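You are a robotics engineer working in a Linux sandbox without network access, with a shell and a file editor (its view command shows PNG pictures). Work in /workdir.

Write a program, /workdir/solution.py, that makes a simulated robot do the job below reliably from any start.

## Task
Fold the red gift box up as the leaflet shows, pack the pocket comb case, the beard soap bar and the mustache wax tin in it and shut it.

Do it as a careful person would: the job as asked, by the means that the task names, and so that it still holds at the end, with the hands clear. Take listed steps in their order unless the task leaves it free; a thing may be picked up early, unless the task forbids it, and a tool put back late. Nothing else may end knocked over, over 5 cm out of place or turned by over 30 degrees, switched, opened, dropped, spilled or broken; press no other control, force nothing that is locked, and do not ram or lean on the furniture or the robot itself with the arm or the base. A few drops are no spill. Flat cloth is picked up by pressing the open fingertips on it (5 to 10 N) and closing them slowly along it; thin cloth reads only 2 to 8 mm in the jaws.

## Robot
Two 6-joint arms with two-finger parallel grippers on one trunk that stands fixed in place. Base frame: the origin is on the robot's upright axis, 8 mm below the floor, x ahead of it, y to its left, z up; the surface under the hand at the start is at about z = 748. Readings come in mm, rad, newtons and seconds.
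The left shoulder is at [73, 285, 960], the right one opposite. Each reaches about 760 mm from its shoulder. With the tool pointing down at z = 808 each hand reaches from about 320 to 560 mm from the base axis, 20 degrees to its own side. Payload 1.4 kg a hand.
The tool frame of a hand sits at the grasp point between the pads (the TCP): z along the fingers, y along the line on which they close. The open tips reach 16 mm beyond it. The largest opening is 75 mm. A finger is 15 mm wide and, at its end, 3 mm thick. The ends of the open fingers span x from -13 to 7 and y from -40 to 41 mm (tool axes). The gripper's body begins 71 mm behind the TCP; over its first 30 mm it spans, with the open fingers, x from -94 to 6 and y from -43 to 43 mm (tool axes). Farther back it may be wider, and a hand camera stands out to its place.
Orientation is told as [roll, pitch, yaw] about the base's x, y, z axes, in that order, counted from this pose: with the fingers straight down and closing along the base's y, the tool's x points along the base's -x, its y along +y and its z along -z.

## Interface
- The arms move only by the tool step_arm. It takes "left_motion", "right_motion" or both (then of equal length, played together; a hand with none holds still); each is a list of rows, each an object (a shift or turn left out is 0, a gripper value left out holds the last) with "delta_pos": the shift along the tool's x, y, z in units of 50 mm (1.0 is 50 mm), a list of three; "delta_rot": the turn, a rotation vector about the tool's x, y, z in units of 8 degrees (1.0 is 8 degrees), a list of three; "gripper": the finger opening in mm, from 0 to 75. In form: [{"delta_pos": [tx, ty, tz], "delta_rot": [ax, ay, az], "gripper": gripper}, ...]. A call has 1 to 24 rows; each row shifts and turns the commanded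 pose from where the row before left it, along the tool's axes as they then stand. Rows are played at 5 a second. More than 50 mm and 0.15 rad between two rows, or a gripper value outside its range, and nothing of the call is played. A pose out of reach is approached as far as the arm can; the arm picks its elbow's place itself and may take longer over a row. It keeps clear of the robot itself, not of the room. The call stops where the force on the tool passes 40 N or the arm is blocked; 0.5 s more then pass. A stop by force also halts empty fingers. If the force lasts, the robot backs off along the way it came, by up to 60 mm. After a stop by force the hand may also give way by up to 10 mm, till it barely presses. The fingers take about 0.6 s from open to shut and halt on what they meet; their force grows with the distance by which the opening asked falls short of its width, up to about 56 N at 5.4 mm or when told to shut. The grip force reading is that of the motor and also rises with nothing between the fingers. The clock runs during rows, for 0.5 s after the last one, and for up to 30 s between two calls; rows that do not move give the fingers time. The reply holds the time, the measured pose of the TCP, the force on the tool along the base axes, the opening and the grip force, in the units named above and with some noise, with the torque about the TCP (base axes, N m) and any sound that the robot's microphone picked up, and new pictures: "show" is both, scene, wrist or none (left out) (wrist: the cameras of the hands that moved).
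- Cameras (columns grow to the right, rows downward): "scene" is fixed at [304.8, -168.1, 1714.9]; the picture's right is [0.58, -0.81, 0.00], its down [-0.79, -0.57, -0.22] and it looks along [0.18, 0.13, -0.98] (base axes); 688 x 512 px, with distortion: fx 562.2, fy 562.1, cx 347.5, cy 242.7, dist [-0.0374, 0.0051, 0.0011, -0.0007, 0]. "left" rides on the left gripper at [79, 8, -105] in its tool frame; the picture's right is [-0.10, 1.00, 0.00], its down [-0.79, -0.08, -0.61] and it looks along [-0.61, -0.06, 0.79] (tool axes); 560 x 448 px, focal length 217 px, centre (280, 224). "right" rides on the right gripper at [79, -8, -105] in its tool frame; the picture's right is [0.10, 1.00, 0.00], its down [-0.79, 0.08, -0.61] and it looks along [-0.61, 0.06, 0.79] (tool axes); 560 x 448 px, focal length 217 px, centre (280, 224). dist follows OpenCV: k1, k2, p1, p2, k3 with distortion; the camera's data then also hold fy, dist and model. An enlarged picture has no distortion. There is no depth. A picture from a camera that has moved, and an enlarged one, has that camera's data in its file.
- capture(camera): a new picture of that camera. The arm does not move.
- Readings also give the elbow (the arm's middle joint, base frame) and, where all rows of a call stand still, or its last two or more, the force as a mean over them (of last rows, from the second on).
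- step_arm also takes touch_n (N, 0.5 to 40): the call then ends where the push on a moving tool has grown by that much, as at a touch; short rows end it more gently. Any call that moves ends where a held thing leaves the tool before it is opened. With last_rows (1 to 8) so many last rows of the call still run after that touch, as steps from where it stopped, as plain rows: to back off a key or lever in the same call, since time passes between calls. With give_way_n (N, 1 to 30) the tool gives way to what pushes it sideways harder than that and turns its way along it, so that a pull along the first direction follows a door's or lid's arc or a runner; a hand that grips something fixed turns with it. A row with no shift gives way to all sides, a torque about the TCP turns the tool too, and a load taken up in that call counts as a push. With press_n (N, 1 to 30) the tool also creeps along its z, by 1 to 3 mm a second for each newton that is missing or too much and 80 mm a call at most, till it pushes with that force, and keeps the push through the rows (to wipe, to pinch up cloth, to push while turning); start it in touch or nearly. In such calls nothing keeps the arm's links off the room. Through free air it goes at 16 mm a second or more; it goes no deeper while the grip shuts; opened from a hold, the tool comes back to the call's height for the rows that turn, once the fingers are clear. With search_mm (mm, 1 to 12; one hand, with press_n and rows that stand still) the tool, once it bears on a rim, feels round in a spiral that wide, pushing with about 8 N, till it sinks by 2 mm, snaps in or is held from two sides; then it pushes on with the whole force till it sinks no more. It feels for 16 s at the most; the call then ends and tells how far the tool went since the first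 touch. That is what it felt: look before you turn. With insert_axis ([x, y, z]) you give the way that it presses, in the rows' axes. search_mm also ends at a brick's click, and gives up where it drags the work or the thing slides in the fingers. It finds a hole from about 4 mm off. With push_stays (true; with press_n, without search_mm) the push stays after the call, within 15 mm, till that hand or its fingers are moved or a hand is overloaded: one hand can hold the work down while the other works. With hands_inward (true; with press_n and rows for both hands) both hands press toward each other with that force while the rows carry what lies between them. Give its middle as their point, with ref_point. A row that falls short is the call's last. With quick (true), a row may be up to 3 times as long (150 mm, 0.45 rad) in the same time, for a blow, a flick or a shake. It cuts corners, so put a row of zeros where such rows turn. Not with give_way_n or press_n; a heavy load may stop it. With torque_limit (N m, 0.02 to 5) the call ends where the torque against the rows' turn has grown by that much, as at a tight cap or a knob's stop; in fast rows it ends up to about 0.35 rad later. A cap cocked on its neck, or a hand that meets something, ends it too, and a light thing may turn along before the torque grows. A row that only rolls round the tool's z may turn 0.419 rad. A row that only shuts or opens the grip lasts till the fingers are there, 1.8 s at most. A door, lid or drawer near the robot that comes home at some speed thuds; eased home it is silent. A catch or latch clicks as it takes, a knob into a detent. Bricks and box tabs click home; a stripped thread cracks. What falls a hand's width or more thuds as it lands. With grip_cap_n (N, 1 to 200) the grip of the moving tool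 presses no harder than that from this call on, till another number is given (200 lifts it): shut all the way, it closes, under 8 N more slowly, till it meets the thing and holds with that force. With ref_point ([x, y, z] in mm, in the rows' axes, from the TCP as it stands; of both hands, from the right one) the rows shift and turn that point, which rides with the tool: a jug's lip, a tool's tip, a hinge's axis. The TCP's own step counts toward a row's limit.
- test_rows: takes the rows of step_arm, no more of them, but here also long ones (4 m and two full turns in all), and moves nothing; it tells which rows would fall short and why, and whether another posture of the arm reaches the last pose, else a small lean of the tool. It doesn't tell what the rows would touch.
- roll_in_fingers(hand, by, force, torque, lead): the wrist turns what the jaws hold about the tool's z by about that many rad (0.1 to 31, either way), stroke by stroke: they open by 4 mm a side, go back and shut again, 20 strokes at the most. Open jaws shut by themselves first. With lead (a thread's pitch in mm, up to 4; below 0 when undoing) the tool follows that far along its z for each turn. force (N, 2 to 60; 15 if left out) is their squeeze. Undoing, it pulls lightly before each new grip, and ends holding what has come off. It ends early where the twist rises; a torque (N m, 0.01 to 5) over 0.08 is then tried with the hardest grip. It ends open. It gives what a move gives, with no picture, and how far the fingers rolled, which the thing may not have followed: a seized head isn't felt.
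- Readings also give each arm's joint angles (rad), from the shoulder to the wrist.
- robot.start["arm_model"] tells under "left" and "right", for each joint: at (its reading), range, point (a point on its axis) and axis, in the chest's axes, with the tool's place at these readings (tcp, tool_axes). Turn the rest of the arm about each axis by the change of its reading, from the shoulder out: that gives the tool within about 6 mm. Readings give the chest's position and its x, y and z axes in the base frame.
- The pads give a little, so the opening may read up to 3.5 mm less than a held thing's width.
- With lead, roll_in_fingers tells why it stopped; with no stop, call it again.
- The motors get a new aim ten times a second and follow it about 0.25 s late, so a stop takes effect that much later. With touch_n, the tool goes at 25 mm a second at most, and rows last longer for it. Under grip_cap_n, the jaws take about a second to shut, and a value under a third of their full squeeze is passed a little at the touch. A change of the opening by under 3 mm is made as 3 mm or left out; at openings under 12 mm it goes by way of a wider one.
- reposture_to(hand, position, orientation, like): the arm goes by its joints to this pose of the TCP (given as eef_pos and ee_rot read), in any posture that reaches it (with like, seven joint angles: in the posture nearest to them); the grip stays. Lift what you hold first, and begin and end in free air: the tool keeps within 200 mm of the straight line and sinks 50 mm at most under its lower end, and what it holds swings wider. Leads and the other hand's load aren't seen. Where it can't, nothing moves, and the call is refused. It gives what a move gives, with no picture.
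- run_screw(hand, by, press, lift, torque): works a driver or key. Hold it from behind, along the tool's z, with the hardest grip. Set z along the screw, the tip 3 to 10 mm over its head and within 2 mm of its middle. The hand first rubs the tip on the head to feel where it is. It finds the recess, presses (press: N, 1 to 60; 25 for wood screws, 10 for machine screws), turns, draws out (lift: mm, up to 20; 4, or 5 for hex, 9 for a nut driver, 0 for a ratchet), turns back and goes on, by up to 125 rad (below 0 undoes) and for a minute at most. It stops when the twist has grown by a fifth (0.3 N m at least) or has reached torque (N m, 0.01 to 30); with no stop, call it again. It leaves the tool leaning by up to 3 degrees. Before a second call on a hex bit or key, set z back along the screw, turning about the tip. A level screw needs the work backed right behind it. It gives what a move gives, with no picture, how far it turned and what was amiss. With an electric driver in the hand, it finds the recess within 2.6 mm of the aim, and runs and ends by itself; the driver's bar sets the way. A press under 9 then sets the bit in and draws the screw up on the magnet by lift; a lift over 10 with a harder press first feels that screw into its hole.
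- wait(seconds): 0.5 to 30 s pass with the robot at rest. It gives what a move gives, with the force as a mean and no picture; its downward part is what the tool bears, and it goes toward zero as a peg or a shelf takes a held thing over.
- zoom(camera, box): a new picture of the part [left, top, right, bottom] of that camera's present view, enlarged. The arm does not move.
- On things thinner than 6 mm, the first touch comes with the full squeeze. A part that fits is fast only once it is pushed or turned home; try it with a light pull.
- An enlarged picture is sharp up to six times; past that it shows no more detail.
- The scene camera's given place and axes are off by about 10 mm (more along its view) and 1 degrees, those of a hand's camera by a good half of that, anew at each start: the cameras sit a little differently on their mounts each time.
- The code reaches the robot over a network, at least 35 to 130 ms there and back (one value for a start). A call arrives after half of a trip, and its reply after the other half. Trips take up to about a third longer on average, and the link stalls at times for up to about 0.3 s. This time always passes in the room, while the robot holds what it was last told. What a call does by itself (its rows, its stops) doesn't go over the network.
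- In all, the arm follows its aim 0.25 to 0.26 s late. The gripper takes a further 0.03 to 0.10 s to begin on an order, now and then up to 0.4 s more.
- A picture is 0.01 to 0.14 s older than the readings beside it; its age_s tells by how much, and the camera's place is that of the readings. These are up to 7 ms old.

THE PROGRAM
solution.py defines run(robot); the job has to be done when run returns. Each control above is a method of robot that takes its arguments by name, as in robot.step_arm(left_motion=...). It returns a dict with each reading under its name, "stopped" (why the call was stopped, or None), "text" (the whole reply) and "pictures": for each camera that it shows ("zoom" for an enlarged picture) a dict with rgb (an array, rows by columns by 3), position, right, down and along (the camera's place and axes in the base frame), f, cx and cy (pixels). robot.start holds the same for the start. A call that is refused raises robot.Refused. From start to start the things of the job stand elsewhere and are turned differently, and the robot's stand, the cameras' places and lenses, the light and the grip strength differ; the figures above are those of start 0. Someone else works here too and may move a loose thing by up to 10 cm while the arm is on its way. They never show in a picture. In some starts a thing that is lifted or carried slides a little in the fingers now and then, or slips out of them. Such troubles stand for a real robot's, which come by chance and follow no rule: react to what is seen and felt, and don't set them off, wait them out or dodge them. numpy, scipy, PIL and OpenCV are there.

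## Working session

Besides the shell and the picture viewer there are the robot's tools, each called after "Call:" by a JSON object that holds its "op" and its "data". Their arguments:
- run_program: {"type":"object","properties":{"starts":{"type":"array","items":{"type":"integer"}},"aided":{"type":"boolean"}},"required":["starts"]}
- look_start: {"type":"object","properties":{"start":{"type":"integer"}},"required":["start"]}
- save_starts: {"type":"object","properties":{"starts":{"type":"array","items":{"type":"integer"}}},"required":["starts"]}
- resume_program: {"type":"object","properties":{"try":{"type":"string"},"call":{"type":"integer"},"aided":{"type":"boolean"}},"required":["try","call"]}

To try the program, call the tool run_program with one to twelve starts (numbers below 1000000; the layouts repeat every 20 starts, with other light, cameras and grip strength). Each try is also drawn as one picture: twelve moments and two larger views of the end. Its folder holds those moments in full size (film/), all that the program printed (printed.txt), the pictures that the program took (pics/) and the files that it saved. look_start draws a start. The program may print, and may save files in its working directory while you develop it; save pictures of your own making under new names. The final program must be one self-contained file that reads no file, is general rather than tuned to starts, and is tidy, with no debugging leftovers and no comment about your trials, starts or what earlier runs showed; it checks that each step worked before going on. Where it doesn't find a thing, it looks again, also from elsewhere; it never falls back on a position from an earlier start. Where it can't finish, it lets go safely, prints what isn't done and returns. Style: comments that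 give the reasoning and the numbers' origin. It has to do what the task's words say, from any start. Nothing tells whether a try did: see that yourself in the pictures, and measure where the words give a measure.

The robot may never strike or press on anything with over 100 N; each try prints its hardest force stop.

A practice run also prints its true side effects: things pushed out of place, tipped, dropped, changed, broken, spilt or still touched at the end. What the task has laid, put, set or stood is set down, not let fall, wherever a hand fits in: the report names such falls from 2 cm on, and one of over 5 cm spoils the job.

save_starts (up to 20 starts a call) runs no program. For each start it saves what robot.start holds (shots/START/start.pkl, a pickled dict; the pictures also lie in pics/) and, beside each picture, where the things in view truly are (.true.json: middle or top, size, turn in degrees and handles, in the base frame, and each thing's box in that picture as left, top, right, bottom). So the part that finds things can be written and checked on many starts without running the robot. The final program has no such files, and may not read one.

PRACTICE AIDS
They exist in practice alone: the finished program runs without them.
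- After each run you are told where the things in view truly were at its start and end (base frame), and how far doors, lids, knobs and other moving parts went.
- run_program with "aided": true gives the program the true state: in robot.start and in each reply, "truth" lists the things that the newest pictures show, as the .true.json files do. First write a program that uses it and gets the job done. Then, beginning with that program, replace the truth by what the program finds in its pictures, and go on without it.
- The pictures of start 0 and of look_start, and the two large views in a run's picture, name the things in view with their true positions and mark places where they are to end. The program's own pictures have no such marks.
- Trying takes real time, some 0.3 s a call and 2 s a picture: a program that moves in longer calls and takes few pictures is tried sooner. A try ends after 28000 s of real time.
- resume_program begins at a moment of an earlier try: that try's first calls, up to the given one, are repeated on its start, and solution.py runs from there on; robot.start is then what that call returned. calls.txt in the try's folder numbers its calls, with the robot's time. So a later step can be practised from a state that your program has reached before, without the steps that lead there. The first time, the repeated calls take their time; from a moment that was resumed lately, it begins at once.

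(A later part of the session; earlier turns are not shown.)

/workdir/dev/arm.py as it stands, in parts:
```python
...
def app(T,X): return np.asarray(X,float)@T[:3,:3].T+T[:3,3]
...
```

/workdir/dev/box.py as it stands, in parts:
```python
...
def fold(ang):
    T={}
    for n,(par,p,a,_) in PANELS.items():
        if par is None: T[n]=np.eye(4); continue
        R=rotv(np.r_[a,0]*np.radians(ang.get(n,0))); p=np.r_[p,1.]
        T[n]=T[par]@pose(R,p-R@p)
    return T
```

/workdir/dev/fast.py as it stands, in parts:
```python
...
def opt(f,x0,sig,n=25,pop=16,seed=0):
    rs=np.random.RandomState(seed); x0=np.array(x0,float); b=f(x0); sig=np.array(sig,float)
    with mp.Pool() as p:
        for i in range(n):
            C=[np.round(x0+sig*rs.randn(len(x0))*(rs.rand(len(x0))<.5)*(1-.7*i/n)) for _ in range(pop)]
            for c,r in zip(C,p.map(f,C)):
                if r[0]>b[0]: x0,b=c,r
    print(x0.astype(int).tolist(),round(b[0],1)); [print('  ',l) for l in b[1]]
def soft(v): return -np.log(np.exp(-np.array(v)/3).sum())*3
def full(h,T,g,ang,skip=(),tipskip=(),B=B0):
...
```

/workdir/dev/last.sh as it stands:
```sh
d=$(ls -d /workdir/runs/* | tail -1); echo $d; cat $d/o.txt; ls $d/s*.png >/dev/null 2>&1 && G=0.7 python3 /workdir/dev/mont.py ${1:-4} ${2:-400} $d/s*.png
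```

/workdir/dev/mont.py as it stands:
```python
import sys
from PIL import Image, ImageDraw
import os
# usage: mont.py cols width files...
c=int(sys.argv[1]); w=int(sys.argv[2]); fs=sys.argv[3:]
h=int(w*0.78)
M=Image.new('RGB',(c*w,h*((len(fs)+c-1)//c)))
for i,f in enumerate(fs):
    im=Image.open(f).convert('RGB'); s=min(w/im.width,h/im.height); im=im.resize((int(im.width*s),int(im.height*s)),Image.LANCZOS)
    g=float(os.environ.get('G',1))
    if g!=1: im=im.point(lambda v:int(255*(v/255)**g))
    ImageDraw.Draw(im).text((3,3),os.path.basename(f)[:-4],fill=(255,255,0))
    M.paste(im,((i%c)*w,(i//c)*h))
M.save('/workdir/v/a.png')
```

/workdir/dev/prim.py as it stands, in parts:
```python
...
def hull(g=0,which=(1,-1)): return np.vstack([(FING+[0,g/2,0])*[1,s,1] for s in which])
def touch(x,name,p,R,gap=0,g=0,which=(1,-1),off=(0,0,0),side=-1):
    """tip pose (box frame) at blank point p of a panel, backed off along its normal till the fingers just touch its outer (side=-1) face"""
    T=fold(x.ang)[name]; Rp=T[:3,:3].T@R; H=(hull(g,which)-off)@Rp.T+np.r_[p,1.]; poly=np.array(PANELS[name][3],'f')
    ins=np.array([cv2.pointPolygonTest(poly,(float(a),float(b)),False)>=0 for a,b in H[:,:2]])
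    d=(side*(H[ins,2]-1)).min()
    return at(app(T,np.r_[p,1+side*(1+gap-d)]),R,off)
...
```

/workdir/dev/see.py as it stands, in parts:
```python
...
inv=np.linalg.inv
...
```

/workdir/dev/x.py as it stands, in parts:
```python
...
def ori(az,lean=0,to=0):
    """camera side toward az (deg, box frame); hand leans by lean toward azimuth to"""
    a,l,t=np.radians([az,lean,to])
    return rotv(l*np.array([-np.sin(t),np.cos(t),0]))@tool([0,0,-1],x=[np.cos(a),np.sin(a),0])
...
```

Call:
{"op": "resume_program", "data": {"try": "040_start2", "call": 220, "aided": true}}

```text
start 2: the program ran to its end; ended at 427 s after 31 calls; force stops 0; side effects: gift box is still touched; gift box right side is still touched; gift box right roll is still touched; gift box right inner is still touched; picture: runs/048_start2/film.png
truly, at the start (base frame, mm): red gift box middle [294.0, -11.0, 740.0], turned -96.0 degrees; pocket comb case middle [451.0, -274.0, 747.0], turned 103.0 degrees; red gift box inside top [298.0, -12.0, 741.0], turned -96.0 degrees; beard soap bar middle [376.0, -442.0, 749.0], turned -41.0 degrees; mustache wax tin middle [416.0, 338.0, 748.0], turned 178.0 degrees; red gift box front wall middle [210.0, -2.0, 740.0], turned to 0.0 degrees (shut 90.0, open 0.0); red gift box left outer wall middle [306.0, 106.0, 740.0], turned to -0.0 degrees (shut 90.0, open 0.0); red gift box left front ear middle [223.0, 107.0, 740.0], turned to -0.0 degrees (shut 90.0, open 0.0); red gift box left wall top middle [310.0, 137.0, 740.0], turned to 0.0 degrees (shut 90.0, open 0.0); red gift box right wall top middle [279.0, -159.0, 740.0], turned to 0.0 degrees (shut 90.0, open 0.0); red gift box right inner wall middle [276.0, -190.0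, 740.0], turned to 0.0 degrees (shut 90.0, open 0.0); red gift box back wall middle [379.0, -20.0, 740.0], turned to -0.0 degrees (shut 90.0, open 0.0); red gift box right outer wall middle [282.0, -128.0, 740.0], turned to -0.0 degrees (shut 90.0, open 0.0); red gift box left back ear middle [389.0, 90.0, 740.0], turned to 0.0 degrees (shut 90.0, open 0.0); red gift box left inner wall middle [313.0, 167.0, 740.0], turned to 0.0 degrees (shut 90.0, open 0.0); red gift box right back ear middle [366.0, -130.0, 740.0], turned to 0.0 degrees (shut 90.0, open 0.0)
truly, at the end (base frame, mm): red gift box middle [394.0, -21.0, 777.0], turned -87.0 degrees; pocket comb case middle [451.0, -274.0, 747.0], turned 103.0 degrees; red gift box inside top [398.0, -20.0, 778.0], turned -87.0 degrees; beard soap bar middle [376.0, -442.0, 749.0], turned -41.0 degrees; red gift box right outer wall middle [399.0, -108.0, 829.0], turned to 70.3 degrees (shut 90.0, open 0.0); red gift box right front ear middle [362.0, -97.0, 829.0], turned to 90.1 degrees (shut 90.0, open 0.0); red gift box right inner wall middle [398.0, -84.0, 856.0], turned to 112.2 degrees (shut 90.0, open 0.0); red gift box right wall top middle [399.0, -111.0, 860.0], turned to -4.2 degrees (shut 90.0, open 0.0); red gift box right back ear middle [440.0, -82.0, 827.0], turned to 117.3 degrees (shut 90.0, open 0.0); red gift box back wall middle [457.0, -10.0, 803.0], turned to 74.7 degrees (shut 90.0, open 0.0); red gift box front wall middle [333.0, -17.0, 805.0], turned to 81.2 degrees (shut 90.0, open 0.0); red gift box left outer wall middle [387.0, 93.0, 747.0], turned to 2.0 degrees (shut 90.0, open 0.0); red gift box left back ear middle [450.0, 96.0, 773.0], turned to -0.0 degrees (shut 90.0, open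 0.0); red gift box left front ear middle [327.0, 90.0, 775.0], turned to -0.9 degrees (shut 90.0, open 0.0); red gift box left wall top middle [385.0, 123.0, 741.0], turned to 12.3 degrees (shut 90.0, open 0.0); red gift box right lid wing middle [468.0, -75.0, 911.0], turned to 60.1 degrees (shut 90.0, open 0.0)
truly, parts that move: red gift box front wall turns from 90 (shut) to 0 (open) degrees: 0 at the start, 0 to 81.2 on the way, 81.2 at the end; red gift box left outer wall turns from 90 (shut) to 0 (open) degrees: -0 at the start, -0 to 2 on the way, 2 at the end; red gift box left front ear turns from 90 (shut) to 0 (open) degrees: -0 at the start, -1 to -0 on the way, -0.9 at the end; red gift box left wall top turns from 90 (shut) to 0 (open) degrees: 0 at the start, -0.2 to 12.3 on the way, 12.3 at the end; red gift box right wall top turns from 90 (shut) to 0 (open) degrees: 0 at the start, -4.8 to 49 on the way, -4.2 at the end; red gift box right inner wall turns from 90 (shut) to 0 (open) degrees: 0 at the start, 0 to 128 on the way, 112.2 at the end; red gift box back wall turns from 90 (shut) to 0 (open) degrees: -0 at the start, -0 to 86.1 on the way, 74.7 at the end; red gift box right outer wall turns from 90 (shut) to 0 (open) degrees: -0 at the start, -0 to 92.3 on the way, 70.3 at the end
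```

```bash
cd /workdir && sh dev/last.sh 3 500
```

```text
/workdir/runs/048_start2
225 near R[248.2   2.9  11.3] F[-1  1 -1] box[0 0 1] y-87 t0 Rbe=87 Rfe=94 Riw=17 Rwt=15 bw=74 fw=79 l=4
228 p R[73.3 -2.8 38.6] F[ 0 -1  2] box[0 0 1] y-87 t0 Rbe=99 Rfe=101 Riw=62 Rlg=63 Row=92 Rwt=36 bw=70 fw=79 l=4
  !! 229 ['stopped in row 9 (right hand): the held thing left the tool; the commanded pose is now the measured one']
230 q130 R[66.7 -0.5 29.8] F[ 4 -1  2] box[-1  1  1] y-87 t0 Rbe=94 Rfe=95 Riw=101 Rlg=63 Row=91 Rwt=19 bw=71 fw=79 l=5
231 q160 R[72.1 -0.7 26.8] F[ 4 -5  9] box[-1  1  1] y-87 t0 Rbe=90 Rfe=92 Riw=114 Rlg=63 Row=90 Rwt=28 bw=72 fw=79 l=4
232 q180 R[79.5 -0.5 23.7] F[ 3 -5 11] box[-1  1  1] y-87 t0 Rbe=90 Rfe=91 Riw=123 Rlg=74 Row=90 Rwt=42 bw=72 fw=79 l=4
233 sq R[77.9 -0.7 24. ] F[ 3 -4  8] box[-1  1  1] y-87 t0 Rbe=90 Rfe=91 Riw=120 Rlg=73 Row=90 Rwt=41 bw=73 fw=80 l=4
234 press R[77.7  0.2 22.7] F[ 3 -7 20] box[-1  1  1] y-87 t0 Rbe=90 Rfe=91 Riw=120 Rlg=74 Row=90 Rwt=39 bw=73 fw=80 l=4
235 hard R[82.7  0.4 20.4] F[ 5 -7 18] box[-1  1  1] y-87 t0 Rbe=90 Rfe=90 Riw=128 Rlg=77 Row=90 Rwt=49 bw=74 fw=81 l=4
237 open R[82.8 -7.1 81.2] F[ 0  0 -1] box[ 4 -4  1] y-89 t0 Rbe=87 Rfe=90 Riw=73 Rlg=63 Row=51 Rwt=23 bw=74 fw=81 l=3
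240 p R[79.  -4.8 37.7] F[0 0 0] box[ 4 -4  1] y-89 t0 Rbe=93 Rfe=90 Riw=74 Rlg=68 Row=51 Rwt=23 bw=71 fw=81 l=4
241 q130 R[77.1 -8.3 24. ] F[2 0 0] box[ 4 -3  1] y-89 t0 Rbe=87 Rfe=90 Riw=112 Rlg=63 Row=53 Rwt=-4 bw=70 fw=81 l=4
242 q160 R[71.1 -7.6 19.6] F[ 1 -2  0] box[ 4 -3  2] y-88 t1 Rbe=128 Rfe=90 Riw=112 Rlg=60 Row=73 Rwt=-4 bw=75 fw=81 l=3
243 q180 R[69.  -7.4 18.1] F[2 0 0] box[ 4 -2  3] y-88 t1 Rbe=152 Rfe=90 Riw=112 Rlg=55 Row=80 Rwt=-4 bw=83 fw=81 l=-5
244 sq R[69.3 -7.2 18.2] F[0 0 1] box[ 4 -2  3] y-88 t1 Rbe=152 Rfe=90 Riw=110 Rlg=55 Row=80 bw=83 fw=81 l=-5
245 press R[67.2  1.1 12.1] F[ 2 -6 12] box[2 1 1] y-86 t0 Rbe=160 Rfe=90 Riw=109 Rlg=60 Row=82 bw=86 fw=81 l=-9
246 hard R[66.7  1.1 12.1] F[ 2 -5 13] box[1 1 1] y-86 t0 Rbe=160 Rfe=90 Riw=112 Rlg=60 Row=82 Rwt=-5 bw=86 fw=81 l=-9
248 open R[81.8 -1.9 72.3] F[ -1   2 -12] box[19 -1 38] y-87 t15 Low=2 Lwt=12 Rbe=117 Rfe=90 Riw=112 Rlg=60 Row=70 Rwt=-4 bw=75 fw=81 l=-2
saved b 251
```

View /workdir/v/a.png

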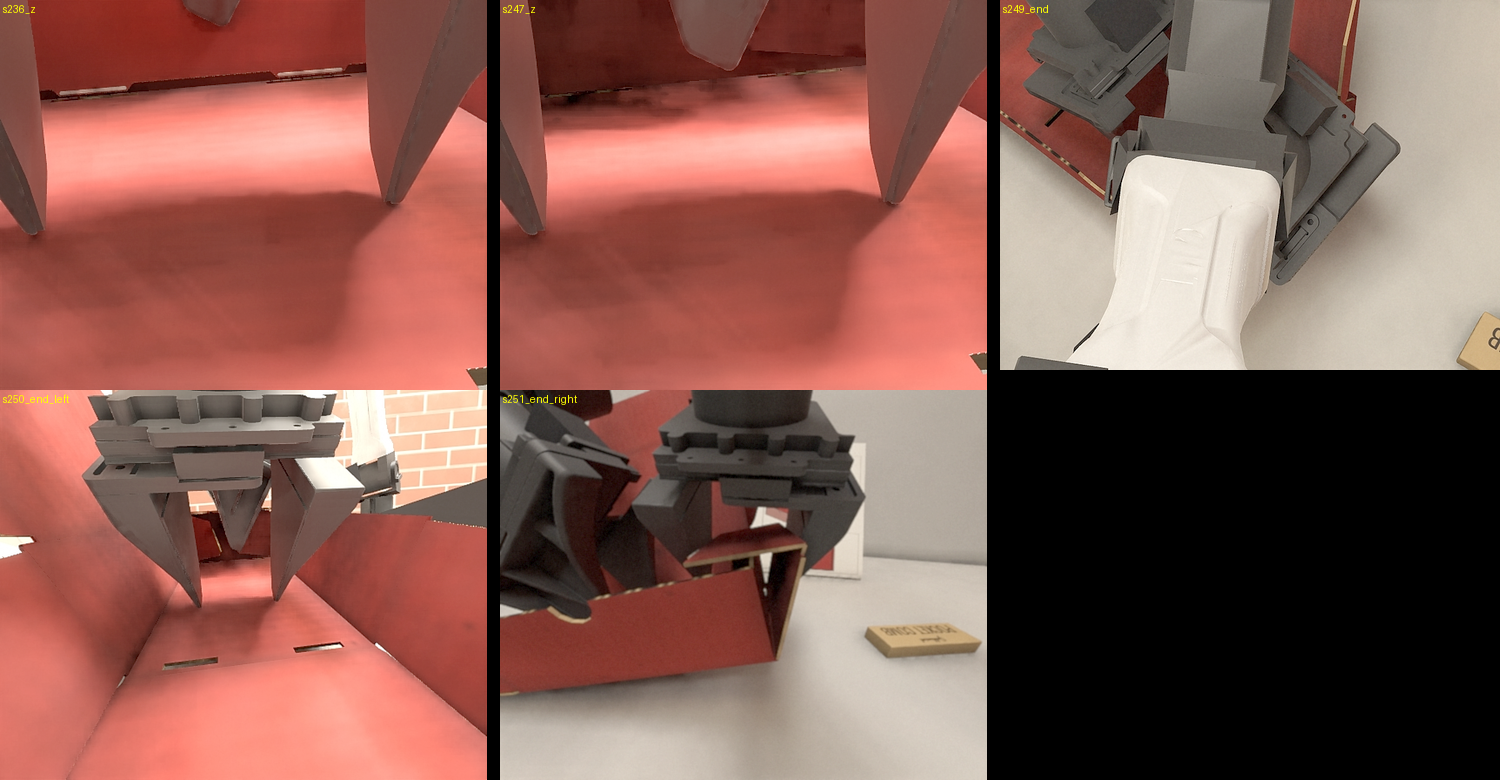

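```bash
cd /workdir && cat runs/042_start2/o.txt | cut -c1-170 | tail -22; echo; cat runs/044_start2/o.txt | cut -c1-170 | tail -32; tail -22 runs/044_start2/solution.py | cut -c1-220
```

```text
145 rel L[-24.7  27.2   3.3] F[-1 -2 17] R[ 80.2 -87.4 100.1] F[ 0  0 -2] box[0 1 1] y-89 t0 bw=29 fw=24
155  L[-183.8   -2.3    4.1] F[ 0  2 20] R[146.4 -40.7 109.2] F[ 0 -2  0] box[0 0 1] y-89 t0
saved b 155
157 in L[-183.5   -2.6    4.2] F[ 0  1 19] R[ 84.6 145.8  43.8] F[0 0 2] box[0 0 3] y-89 t1 Rlg=31 bw=29
159 t L[-183.5   -2.6    4.2] F[-2  1 19] R[ 71.1 -19.8  54.1] F[1 0 2] box[0 0 1] y-89 t0 Lbe=-5 Rbe=-5 Rlg=29 l=13
161 rel L[-183.5   -2.6    4.2] F[-2  2 19] R[176.4  88.8  90.4] F[-1 -2  1] box[0 0 1] y-89 t0 Lbe=-1 Lfe=1 Rbe=-1 Rlg=29
168 on L[-183.5   -2.6    4.1] F[-2  0 19] R[ 92.6  44.9 111.9] F[-2  2  0] box[0 0 1] y-89 t0 Lbe=-1 Lfe=1 Rbe=-1 Rlg=29 l=1
169 grip L[-183.5   -2.6    4.1] F[-1  1 19] R[ 93.1  52.8 112.9] F[-1 -3  0] box[0 0 2] y-89 t0 Lbe=-1 Lfe=1 Rbe=-1 Rlg=-11 l=2
171 off L[-183.5   -2.6    4.1] F[-2  1 20] R[159.8  47.5 142.9] F[ 0 -1 -1] box[0 0 1] y-89 t0 Lbe=-1 Lfe=1 Rbe=-1
172  L[-183.5   -2.6    4.1] F[-2  1 20] R[159.8  47.5 142.9] F[ 0 -1 -1] box[0 0 1] y-89 t0 Lbe=-1 Lfe=1 Rbe=-1
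saved c 172
177 at L[-183.5   -2.6    4.1] F[-2  1 18] R[129.8  76.3  36.2] F[0 0 1] box[0 0 1] y-89 t0 Lbe=-1 Lfe=1 Rbe=-1 bw=85
178 backtop L[-183.5   -2.6    4.1] F[-1  2 19] R[81.7 11.5 27.7] F[ 1  0 -1] box[0 0 1] y-89 t0 Lbe=-1 Rbe=95 bw=78
180 rel L[-183.5   -2.7    4.1] F[ 0  2 20] R[178.   34.6  55.4] F[-1  1 -2] box[0 0 1] y-89 t0 Lbe=-1 Lfe=1 Rbe=52
185 at L[-183.5   -2.7    4.1] F[ 0  1 19] R[129.   38.6  32.6] F[ 1  0 -2] box[0 0 1] y-89 t0 Lbe=-1 Lfe=1 Rbe=52 bw=78
186 backtop L[-183.5   -2.7    4.1] F[ 0  0 18] R[48.7 32.9 29.3] F[ 1  0 -1] box[0 0 1] y-89 t0 Lbe=-1 Lfe=1 Rbe=147 bw=74 fw=24 l=1
188 rel L[-183.5   -2.7    4.1] F[-1  1 19] R[161.4  15.6  52.4] F[ 0  0 -2] box[0 0 1] y-89 t0 Lbe=-1 Lfe=1 Rbe=87
194 at L[-183.5   -2.6    4.2] F[-1  1 20] R[127.1 -69.9  34.8] F[ 0 -1  0] box[0 0 1] y-89 t0 Lbe=-1 Lfe=1 Rbe=87 fw=24
195 fronttop L[-183.5   -2.6    4.2] F[-1  1 20] R[ 54.4 -32.2  25. ] F[ 0 -2  0] box[0 0 1] y-89 t0 Lbe=-1 Lfe=1 Rbe=87 bw=74 fw=24
197 rel L[-183.5   -2.6    4.2] F[-2  0 20] R[160.9 -15.5  54.9] F[-1  1 -2] box[0 0 1] y-89 t0 Lbe=-1 Lfe=1 Rbe=87
198  L[-183.5   -2.6    4.2] F[-2  0 20] R[160.9 -15.5  54.9] F[-1  1 -2] box[0 0 1] y-89 t0 Lbe=-1 Lfe=1 Rbe=87
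saved d 198

front wall 10 | [-5.4  1.1] 1 [-12.1  27.3] 27 [ 9.1 24.7] 11
front wall 6 | [-6.6  0.8] 9 [-30.3  44.8] 59 [ 9.2 24.4] 32
131  L[-22.5  24.9   3.3] F[-2 -1 16] box[0 0 1] y-89 t0 bw=29 fw=32
saved a 131
137 f R[ 58.9 -21.3  30. ] F[ 2 -6  6] box[-1  2  1] y-89 t0 Lfe=-9 Rfe=-9 bw=29 fw=144
139 rel R[ 79.  -83.9 102.5] F[ 0  0 -1] box[-1  2  1] y-89 t0 Lfe=-6 Rfe=-6 bw=29 fw=86
147  L[-173.3   -1.7    4. ] F[-3  0 20] box[0 0 1] y-91 t0 Lfe=-6 Rfe=-6 bw=28 fw=84
saved b 147
149 in R[ 85.1 142.8  44.1] F[ 1 -1  1] box[0 0 3] y-91 t1 Lfe=-6 Rlg=31 bw=28 fw=84
151 t R[ 71.2 -17.2  50.1] F[3 1 3] box[0 0 1] y-91 t0 Lbe=-7 Lfe=-6 Rbe=-7 Rfe=-6 Rlg=15 bw=145 fw=79 l=14
153 rel R[179.9  88.3  86.7] F[ 0 -2  0] box[0 0 1] y-91 t0 Lfe=-6 Rlg=23 bw=87 fw=78
160 on R[ 91.9  51.  111.7] F[ 0  0 -1] box[0 0 1] y-91 t0 Lfe=-6 Rlg=23 bw=87 fw=78
161 grip R[ 91.5  60.9 113.4] F[-1  0  0] box[0 0 2] y-91 t0 Lfe=-6 Rlg=-12 bw=88 fw=78 l=2
163 off R[160.3  59.6 142.7] F[ 0  1 -1] box[0 1 2] y-91 t0 Lfe=-6 Rlg=-2 bw=86 fw=78
164  R[160.3  59.3 142.7] F[ 0  1 -1] box[0 0 2] y-91 t0 Lfe=-6 Rlg=-2 bw=86 fw=78
saved c 164
166 at R[128.   79.3  32.1] F[1 1 0] box[0 0 2] y-91 t0 Lfe=-6 Rfe=-6 Rlg=-2 bw=86 fw=78
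167 backtop R[87.4  3.6 13.1] F[1 1 0] box[0 0 1] y-91 t0 Lfe=-6 Rbe=24 Rfe=-6 bw=84 fw=78
169 rel R[178.6  38.7  55. ] F[-1  0  0] box[0 0 1] y-91 t0 Lfe=-6 Rbe=20 Rfe=-6 Rlg=-2 bw=81 fw=78
173 at R[128.1  42.3  30.5] F[-1  1 -1] box[0 0 1] y-91 t0 Lfe=-6 Rbe=18 Rfe=-6 Rlg=-2 bw=75 fw=78
174 backtop R[49.8 25.5 17.6] F[ 1 -1  0] box[0 0 1] y-91 t0 Lfe=-6 Rbe=18 Rfe=-6 Rlg=-2 bw=75 fw=78
176 rel R[162.8  21.9  56.4] F[-1  0 -2] box[0 0 1] y-91 t0 Lfe=-6 Rbe=18 Rfe=-6 Rlg=-2 bw=75 fw=78
182 at R[124.  -71.6  35.7] F[ 0 -1  0] box[0 0 1] y-91 t0 Lfe=-6 Rbe=18 Rfe=-4 bw=75 fw=80
183 fronttop R[ 68.8 -49.1  11.7] F[ 1 -2  0] box[0 5 2] y-90 t1 Lfe=-6 Rbe=18 Rfe=7 Row=-2 bw=75 fw=117
185 rel R[160.7 -16.7  57.4] F[-1  1 -1] box[0 8 1] y-89 t0 Lfe=-6 Rbe=18 Rfe=2 Rlg=-2 bw=75 fw=87
186  R[160.7 -16.7  57.4] F[-1  1 -1] box[0 8 1] y-89 t0 Lfe=-6 Rbe=18 Rfe=2 Rlg=-2 bw=75 fw=87
saved d 186
        I,Ow=pts(88,ps); a=app(I,[k*(151+d),v0,-3]); b=app(Ow,[k*(88.3+16),v0,-3]); e=(b-a)*M
        return x.W((a+b)/2,mir(k,O(np.degrees(np.arctan2(-e[2],e[0])) if ps<160 else (180-ps)/2,rock)),(-k*1.,0,0),max(0,np.linalg.norm(e)-4-sq),(0,0,-1))
    x.go('near',free=True,grip={h:70},**{h:[pose(None,(0,0,25))@push(0,32,back=20)[0],push(0,32,back=10)]})
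    for seg in ([(0,32),(0,45),(0,60),(8,70),(20,70),(35,70),(50,70)],[(65,70),(78,70),(87,70)],[(88,85),(88,100)]):
        x.go('p%d'%seg[-1][0],step=8,kw=S,**{h:[push(*a) for a in seg]})
    x.snap('up',(86*k,0,30),80)
    for seg in ((100,110,120,130),(140,150,160),(170,180)):
        x.go('q%d'%seg[-1],step=4,turn=.05,kw={**S,'grip_cap_n':200},**{h:[pinch(a) for a in seg]})
    x.go('sq',kw=S,**{h:[pinch(180,20)]*6}); x.snap('sq',(86*k,0,30),80,hands=HANDS)
    x.go('open',kw=S,**{h:[pinch(180,-25)]*4+[(pose(None,(0,0,70))@pinch(180)[0],np.zeros(3),None)]}); x.snap('end',(86*k,0,30),80,hands=HANDS)
def run(robot):
    x=X.load(robot,'/workdir/runs/041_start2/a.pkl'); P=x.P; W=x.W; S=dict(show='both')
    x.go(right=P([170,-60,70],ori(340,20,350)))
    hold(x,'left',(-28,22),ori(180,42,180),17,True,44); look(x)
    pop(x,'right','front wall',(50,-113.4),270,-1,57.4,N=10)
    pop(x,'right','front wall',(50,-113.4),270,-1,57.4,N=6,ws=(15,30,45,60,70),again=True); x.ang['front']=30
    x.go(right=P([80,-100,90],OE(270,-1,6,-20)))
    hold(x,'left',(-20,30),ori(180,42,180),14,g=10); look(x); x.state(); x.save('a')
    over_front(x,angs(x).get('front wall',28)); x.go(right=P([150,-40,110],ori(340,30,0)))
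    lift(x,'left',25,(-40,-20)); hold(x,'left',(-178,0),ori(180,40,180),16,g=70); look(x); x.state(); x.save('b')
    over_back(x); look(x); iron(x); look(x); x.state(); x.save('c')
    ears(x,'right'); x.snap('e'); x.state(); x.save('d')
```

```bash
cd /workdir && sed -n '/^def run/,$p' runs/043_start2/solution.py | cut -c1-240; cat runs/043_start2/o.txt | cut -c1-170; cat dev/srch.py dev/r2.py; sed -n '/^def run/,$p' runs/042_start2/solution.py | cut -c1-240; sed -n '/^def run/,$p' runs/041_start2/solution.py | cut -c1-240|head -12;  sed -n '/^def run/,$p' runs/030_start2/solution.py | cut -c1-240|head -12
```

```text
def run(robot):
    x=X.load(robot,'/workdir/runs/042_start2/c.pkl'); P=x.P; W=x.W; S=dict(show='both')
    def A(t,u=68,f=0,r=48,T=0):
        x.ang.update({'back':t,'lid':0,'front':24}); c,s=np.cos(np.radians(t)),np.sin(np.radians(t))
        R=O(np.interp(t,[90,150],[50,40]),np.interp(t,[80,130],[14,0]))
        return W([u,56+r*c+4*s,r*s-4*c],R,f*np.array([0,-s,c])+T*np.array([0,c,s]),0,(3,0,0))
    x.go(swing=True,right=A(75,190,r=70)[0],grip=dict(right=0)); x.go('in',right=[A(75,170),A(75)],free=True)
    for top,f,w in ((148,3,10),(155,7,10),(160,12,10),(160,12,30)):
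        x.go('t',step=10,right=[A(t,f=np.interp(t,[80,100,135,top],[0,2,2,f])) for t in np.linspace(85,top,7)],kw=S)
        x.wait(w); look(x); x.state('held')
        x.go('rel',step=10,right=[A(t) for t in (135,120,105,90,78)],kw=S); x.wait(3); look(x); x.state()
    x.go(right=A(78,180)); x.save('a')
178 in R[67.5 74.7 45.9] F[-1 -1  1] box[0 0 1] y-89 t0 bw=86 fw=24
179 t R[68.7 24.6 32.2] F[0 3 3] box[0 0 1] y-89 t0 Lbe=-4 Rbe=-4 bw=142
181 held R[69.2 24.  31.6] F[0 2 2] box[0 0 1] y-89 t0 Lbe=-6 Rbe=-6 bw=144
182 rel R[64.3 72.6 47.5] F[ 0 -4  2] box[0 0 1] y-89 t0 bw=87 fw=24
184  R[64.3 72.7 47.6] F[ 0 -3  0] box[0 0 1] y-89 t0 bw=87 fw=24
185 t R[70.2 21.1 27.8] F[1 4 9] box[0 0 1] y-89 t0 Lbe=-8 Rbe=-8 bw=146
187 held R[70.6 18.  23.3] F[1 3 5] box[0 0 1] y-89 t0 Lbe=-28 Rbe=-28 bw=153 fw=24
188 rel R[64.6 72.7 46.8] F[ 0 -4  0] box[0 0 1] y-89 t0 Lbe=-12 Rbe=-12 bw=92 fw=24
190  R[64.6 73.1 47.3] F[ 1 -3  0] box[0 0 1] y-89 t0 Lbe=-12 Rbe=-12 bw=92 fw=24
191 t R[71.  15.6 22.4] F[ 3  6 14] box[0 0 1] y-89 t0 Lbe=-23 Rbe=-23 bw=152 fw=24
193 held R[71.2 14.2 19.4] F[ 1  3 14] box[0 0 1] y-89 t0 Lbe=-56 Rbe=-49 Row=3 bw=156 fw=24
194 rel R[65.4 72.1 46.8] F[ 0 -3  1] box[0 0 1] y-89 t0 Lbe=-30 Rbe=-26 bw=95 fw=24
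196  R[65.4 72.1 46.9] F[ 0 -3  0] box[0 0 1] y-89 t0 Lbe=-30 Rbe=-26 bw=95 fw=24
197 t R[71.9 10.1 19.7] F[ 4  6 14] box[0 0 1] y-89 t0 Lbe=-40 Rbe=-37 bw=158 fw=24
199 held R[71.8 10.8 20.8] F[ 2  4 13] box[0 0 1] y-89 t0 Lbe=-58 Rbe=-49 bw=156 fw=24
200 rel R[64.  72.1 46.3] F[ 1 -4  1] box[0 0 1] y-89 t0 Lbe=-32 Rbe=-26 bw=96 fw=24
202  R[63.6 72.4 46.5] F[ 0 -2  1] box[0 0 1] y-89 t0 Lbe=-32 Rbe=-26 bw=96 fw=24
saved a 203
from viz import *
exec(open('/workdir/dev/prim.py').read())
import itertools,multiprocessing as mp
B0=BB(385,0)
def parts(h,T,g,B=B0):
    a=ARM[h]; T=B@T; q,e=a.ch.ik(T@np.linalg.inv(TIP),a.ch.q0*[1,1,1,1,1,0])
    m=np.degrees(np.minimum(q-a.ch.lim[:,0],a.ch.lim[:,1]-q)); P=hand(T,g,h)+links(h,q); V=np.vstack(P[:-2])
    return P,dict(jm=m.min() if e<1 else -9,body=np.hypot(np.maximum(V[:,0]-130,0),np.maximum(V[:,2]-830,0)).min()-42,low=min(p[:,2].min() for p in P[6:])-B[2,3])
def ev(h,Ts,g,others,angs_,skip=(),k0=0):
    o=dict(jm=999,body=999,low=999,gap=999,card=999);w=''
    for T in Ts:
        P,d=parts(h,T,g)
        for k in d: o[k]=min(o[k],d[k])
        if o['jm']<5 or o['low']<5: return -99,o,''
        for Q in others: o['gap']=min(o['gap'],mind(P,Q)[0])
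        for an in angs_:
            pn={n:p for n,p in panels(B0,an).items() if n not in skip and p[:,2].max()>B0[2,3]+5}
            m=mind(P[k0:3]+P[3+k0:],list(pn.values()))
            if m[0]<o['card']: o['card']=m[0]; w=f'{m[1]}:{list(pn)[m[2]]}'
    return min(o['jm']*2,o['body'],o['low'],o['gap'],o['card']*1.5),o,w
def best(f,cands,n=6):
    cands=list(cands)
    with mp.Pool() as p: R=p.starmap(f,cands)
    for c,r in sorted(zip(cands,R),key=lambda t:-t[1][0])[:n]: print(c,{k:int(v) for k,v in r[1].items()},r[2])
from fast import *
class x: pass
def mk(n,other):
  s=1 if n=='back' else -1; name=f'right {n} ear'
  def f(c):
    V=[];L=[]
    for t in (0,20,40,55,70,85,100,125,150):
        o=[np.interp(t,[0,40,85,150],c[i::3]) for i in range(3)]
        x.ang={'back':np.interp(t,[0,50],[96,92]),'front':92,'lid':3,'right wing':6,name:t}
        x.ang['right back ear' if n=='front' else 'right front ear']=other
        try: T=touch(x,name,(86+42,s*(56+33-t/25)),ori(*o))
        except ValueError: return -99,[]
        _,d,cl=full('right',T,0,x.ang,[name],[n])
        Hh=app(np.linalg.inv(fold(x.ang)[name])@T,hull()); m=(Hh[:,0]<137)&(np.abs(Hh[:,1])<np.interp(Hh[:,0],[112,137],[110,96]))&(hull()[:,2]<-15); lift=-Hh[m,2].max() if m.any() else 20
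        V+=[d['jm']*2,d['body'],d['low'],cl[0],min(lift,3)*4+15]; L.append((t,[int(v) for k,v in d.items()],cl,round(lift)))
    return soft(V)-np.abs(np.diff(c.reshape(-1,3),axis=0)).sum()/100,L[::2]
  return f
fb_=mk('back',92);ff_=mk('front',0);fg_=mk('front',92)
def fb(c): return fb_(c)
def ff(c): return ff_(c)
def fg(c): return fg_(c)
opt(fb,[270,58,330,270,58,303,358,45,322,357,30,299],[15,4,12]*4,30)
opt(ff,[320,45,330,320,45,330,320,45,335,310,50,350],[15,4,12]*4,30)
opt(fg,[320,45,330,320,45,330,320,45,335,330,45,355],[15,4,12]*4,30)
def run(robot):
    x=X.load(robot,'/workdir/runs/041_start2/a.pkl'); P=x.P; W=x.W; S=dict(show='both')
    x.go(right=P([170,-60,70],ori(340,20,350)))
    hold(x,'left',(-28,22),ori(180,42,180),17,True,44); look(x)
    pop(x,'right','front wall',(50,-113.4),270,-1,57.4,N=10)
    pop(x,'right','front wall',(50,-113.4),270,-1,57.4,N=5,ws=(15,30,45,60,75,85),again=True); x.ang['front']=40
    x.go(right=P([80,-100,90],OE(270,-1,6,-20)))
    hold(x,'left',(-20,30),ori(180,42,180),14,g=10); look(x); x.state()
    over_front(x); x.go(right=P([150,-40,110],ori(340,30,0)))
    lift(x,'left',25,(-40,-20)); hold(x,'left',(-178,0),ori(180,40,180),16,g=70); look(x); x.state(); x.save('b')
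    over_back(x); look(x); iron(x); look(x); x.state(); x.save('c')
    ears(x,'right'); x.snap('e'); x.state(); x.save('d')
def run(robot):
    x=X.load(robot,'/workdir/runs/030_start2/a.pkl'); P=x.P; W=x.W; S=dict(show='both'); x.ang={}
    raise_back(x); lift(x,'left',30,(-60,0)); x.go(right=P([220,100,110],O(70,-5)))
    look(x); drag(x,(385,0,-90),(170,-10)); x.save('a')
    x.go(right=P([170,-60,70],ori(340,20,350)))
    hold(x,'left',(-28,22),ori(180,42,180),17,True,44); look(x)
    pop(x,'right','front wall',(50,-113.4),270,-1,57.4,N=10)
    pop(x,'right','front wall',(50,-113.4),270,-1,57.4,N=6,ws=(15,30,45,60),again=True); x.ang['front']=30
    x.go(right=P([80,-100,90],OE(270,-1,6,-20)))
    hold(x,'left',(-182,0),ori(180,40,180),16,g=70); look(x); x.state(); x.save('b')
    over_back(x); look(x); x.ang['back']=angs(x).get('back wall',92); iron(x); x.go(swing=True,right=P([150,-90,80],ori(0,20,0))); look(x)
    over_front(x); x.go(right=P([190,-90,80],ori(340,40,0))); look(x); x.state(); x.save('c')
def run(robot):
    x=X.load(robot,'/workdir/runs/028_start2/a.pkl'); P=x.P; W=x.W; a=x.arm['right']; trueB(x)
    RL=ori(190,40,215); RR=ori(350,40,325)
    hold(x,'left',(-30,180),RL,14); trueB(x)
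    pop(x,'right','right lid wing',(129.5,180),0,1,49.5,ws=(10,20,40))
    pop(x,'right','right lid wing',(129.5,180),0,1,49.5,N=4,ws=(20,40,55),again=True)
    RL=ori(180,40,190); x.go(right=P([140,180,55],O(6,-20)))
    hold(x,'left',(-65,-35),RL,10); trueB(x); x.save('a')
    def A(t,u=104,D=0):
        x.ang={'back':t,'right wing':30,'lid':8}; c,s=np.cos(np.radians(t)),np.sin(np.radians(t))
        R=O(52,-5)
        return W([u,56+128*c,128*s],R,(0,0,-D),0,(5,0,0))
```

```bash
cd /workdir/dev && cat > r4.py <<'E'
from fast import *
class x: pass
TS=[-12,40,95,158]
def mk(n,other,fr):
  s=1 if n=='back' else -1; name=f'right {n} ear'
  def f(c):
    V=[];L=[]
    for t in (-12,15,40,70,95,115,130,145,158):
        o=[np.interp(t,TS,c[i::3]) for i in range(3)]
        x.ang={'back':np.interp(t,[0,50],[96,92]),'front':fr,'lid':3,'right wing':6,name:t}
        x.ang['right back ear' if n=='front' else 'right front ear']=other
        try: T=touch(x,name,(86+np.interp(t,[0,158],[32,42]),s*(56+np.interp(t,[0,158],[29,22]))),ori(*o))
        except ValueError: return -99,[]
        _,d,cl=full('right',T,0,x.ang,[name],[n])
        Hh=app(np.linalg.inv(fold(x.ang)[name])@T,hull()); m=(Hh[:,0]<137)&(Hh[:,0]>80)&(np.abs(Hh[:,1])<np.interp(Hh[:,0],[112,137],[110,96]))&(hull()[:,2]<-15); lift=-Hh[m,2].max() if m.any() else 20
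        V+=[d['jm']*2,d['body'],d['low'],cl[0],min(lift,3)*4+15]; L.append((t,[int(v) for k,v in d.items()],cl,round(lift)))
    return soft(V)-np.abs(np.diff(c.reshape(-1,3),axis=0)).sum()/100,L[::2]
  return f
fb_=mk('back',0,30);fc_=mk('back',-10,92);fg_=mk('front',92,92)
def fb(c): return fb_(c)
def fc(c): return fc_(c)
def fg(c): return fg_(c)
opt(fb,[270,60,360,260,60,350,245,62,335,225,64,315],[15,4,12]*4,30)
opt(fc,[270,60,360,260,60,350,245,62,335,235,64,325],[15,4,12]*4,30)
opt(fg,[360,42,345,360,42,345,360,42,350,366,44,368],[15,4,12]*4,30)
E
time python3 r4.py
```

```text
[280, 59, 374, 258, 59, 341, 233, 60, 320, 218, 65, 310] 6.6
   (-12, [24, 204, 30], (28.9, '3:right wing'), 2)
   (40, [35, 112, 31], (25.5, '8:right wing'), 9)
   (95, [24, 64, 26], (23.5, '8:right front ear'), 11)
   (130, [12, 58, 21], (15.8, '8:right wing'), 14)
   (158, [7, 50, 14], (10.8, '8:right wing'), 9)
[269, 66, 349, 252, 63, 348, 247, 66, 334, 224, 65, 317] 3.5
   (-12, [25, 162, 24], (27.1, '8:right wing'), 0)
   (40, [28, 122, 16], (30.2, '8:right wing'), 10)
   (95, [30, 77, 17], (21.4, '8:right wing'), 14)
   (130, [17, 72, 16], (12.5, '8:right wing'), 13)
   (158, [12, 67, 12], (6.3, '8:right wing'), 6)
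[359, 46, 328, 355, 50, 341, 351, 50, 343, 371, 46, 372] 6.3
   (-12, [13, 63, 46], (33.0, '1:front'), 1)
   (40, [24, 109, 25], (26.5, '1:front'), 10)
   (95, [33, 129, 20], (15.3, '4:right back ear'), 1)
   (130, [45, 149, 24], (12.9, '4:right back ear'), 1)
   (158, [43, 147, 28], (10.5, '1:front'), 2)
real	1m19.488s
user	2m7.042s
sys	0m0.498s
```

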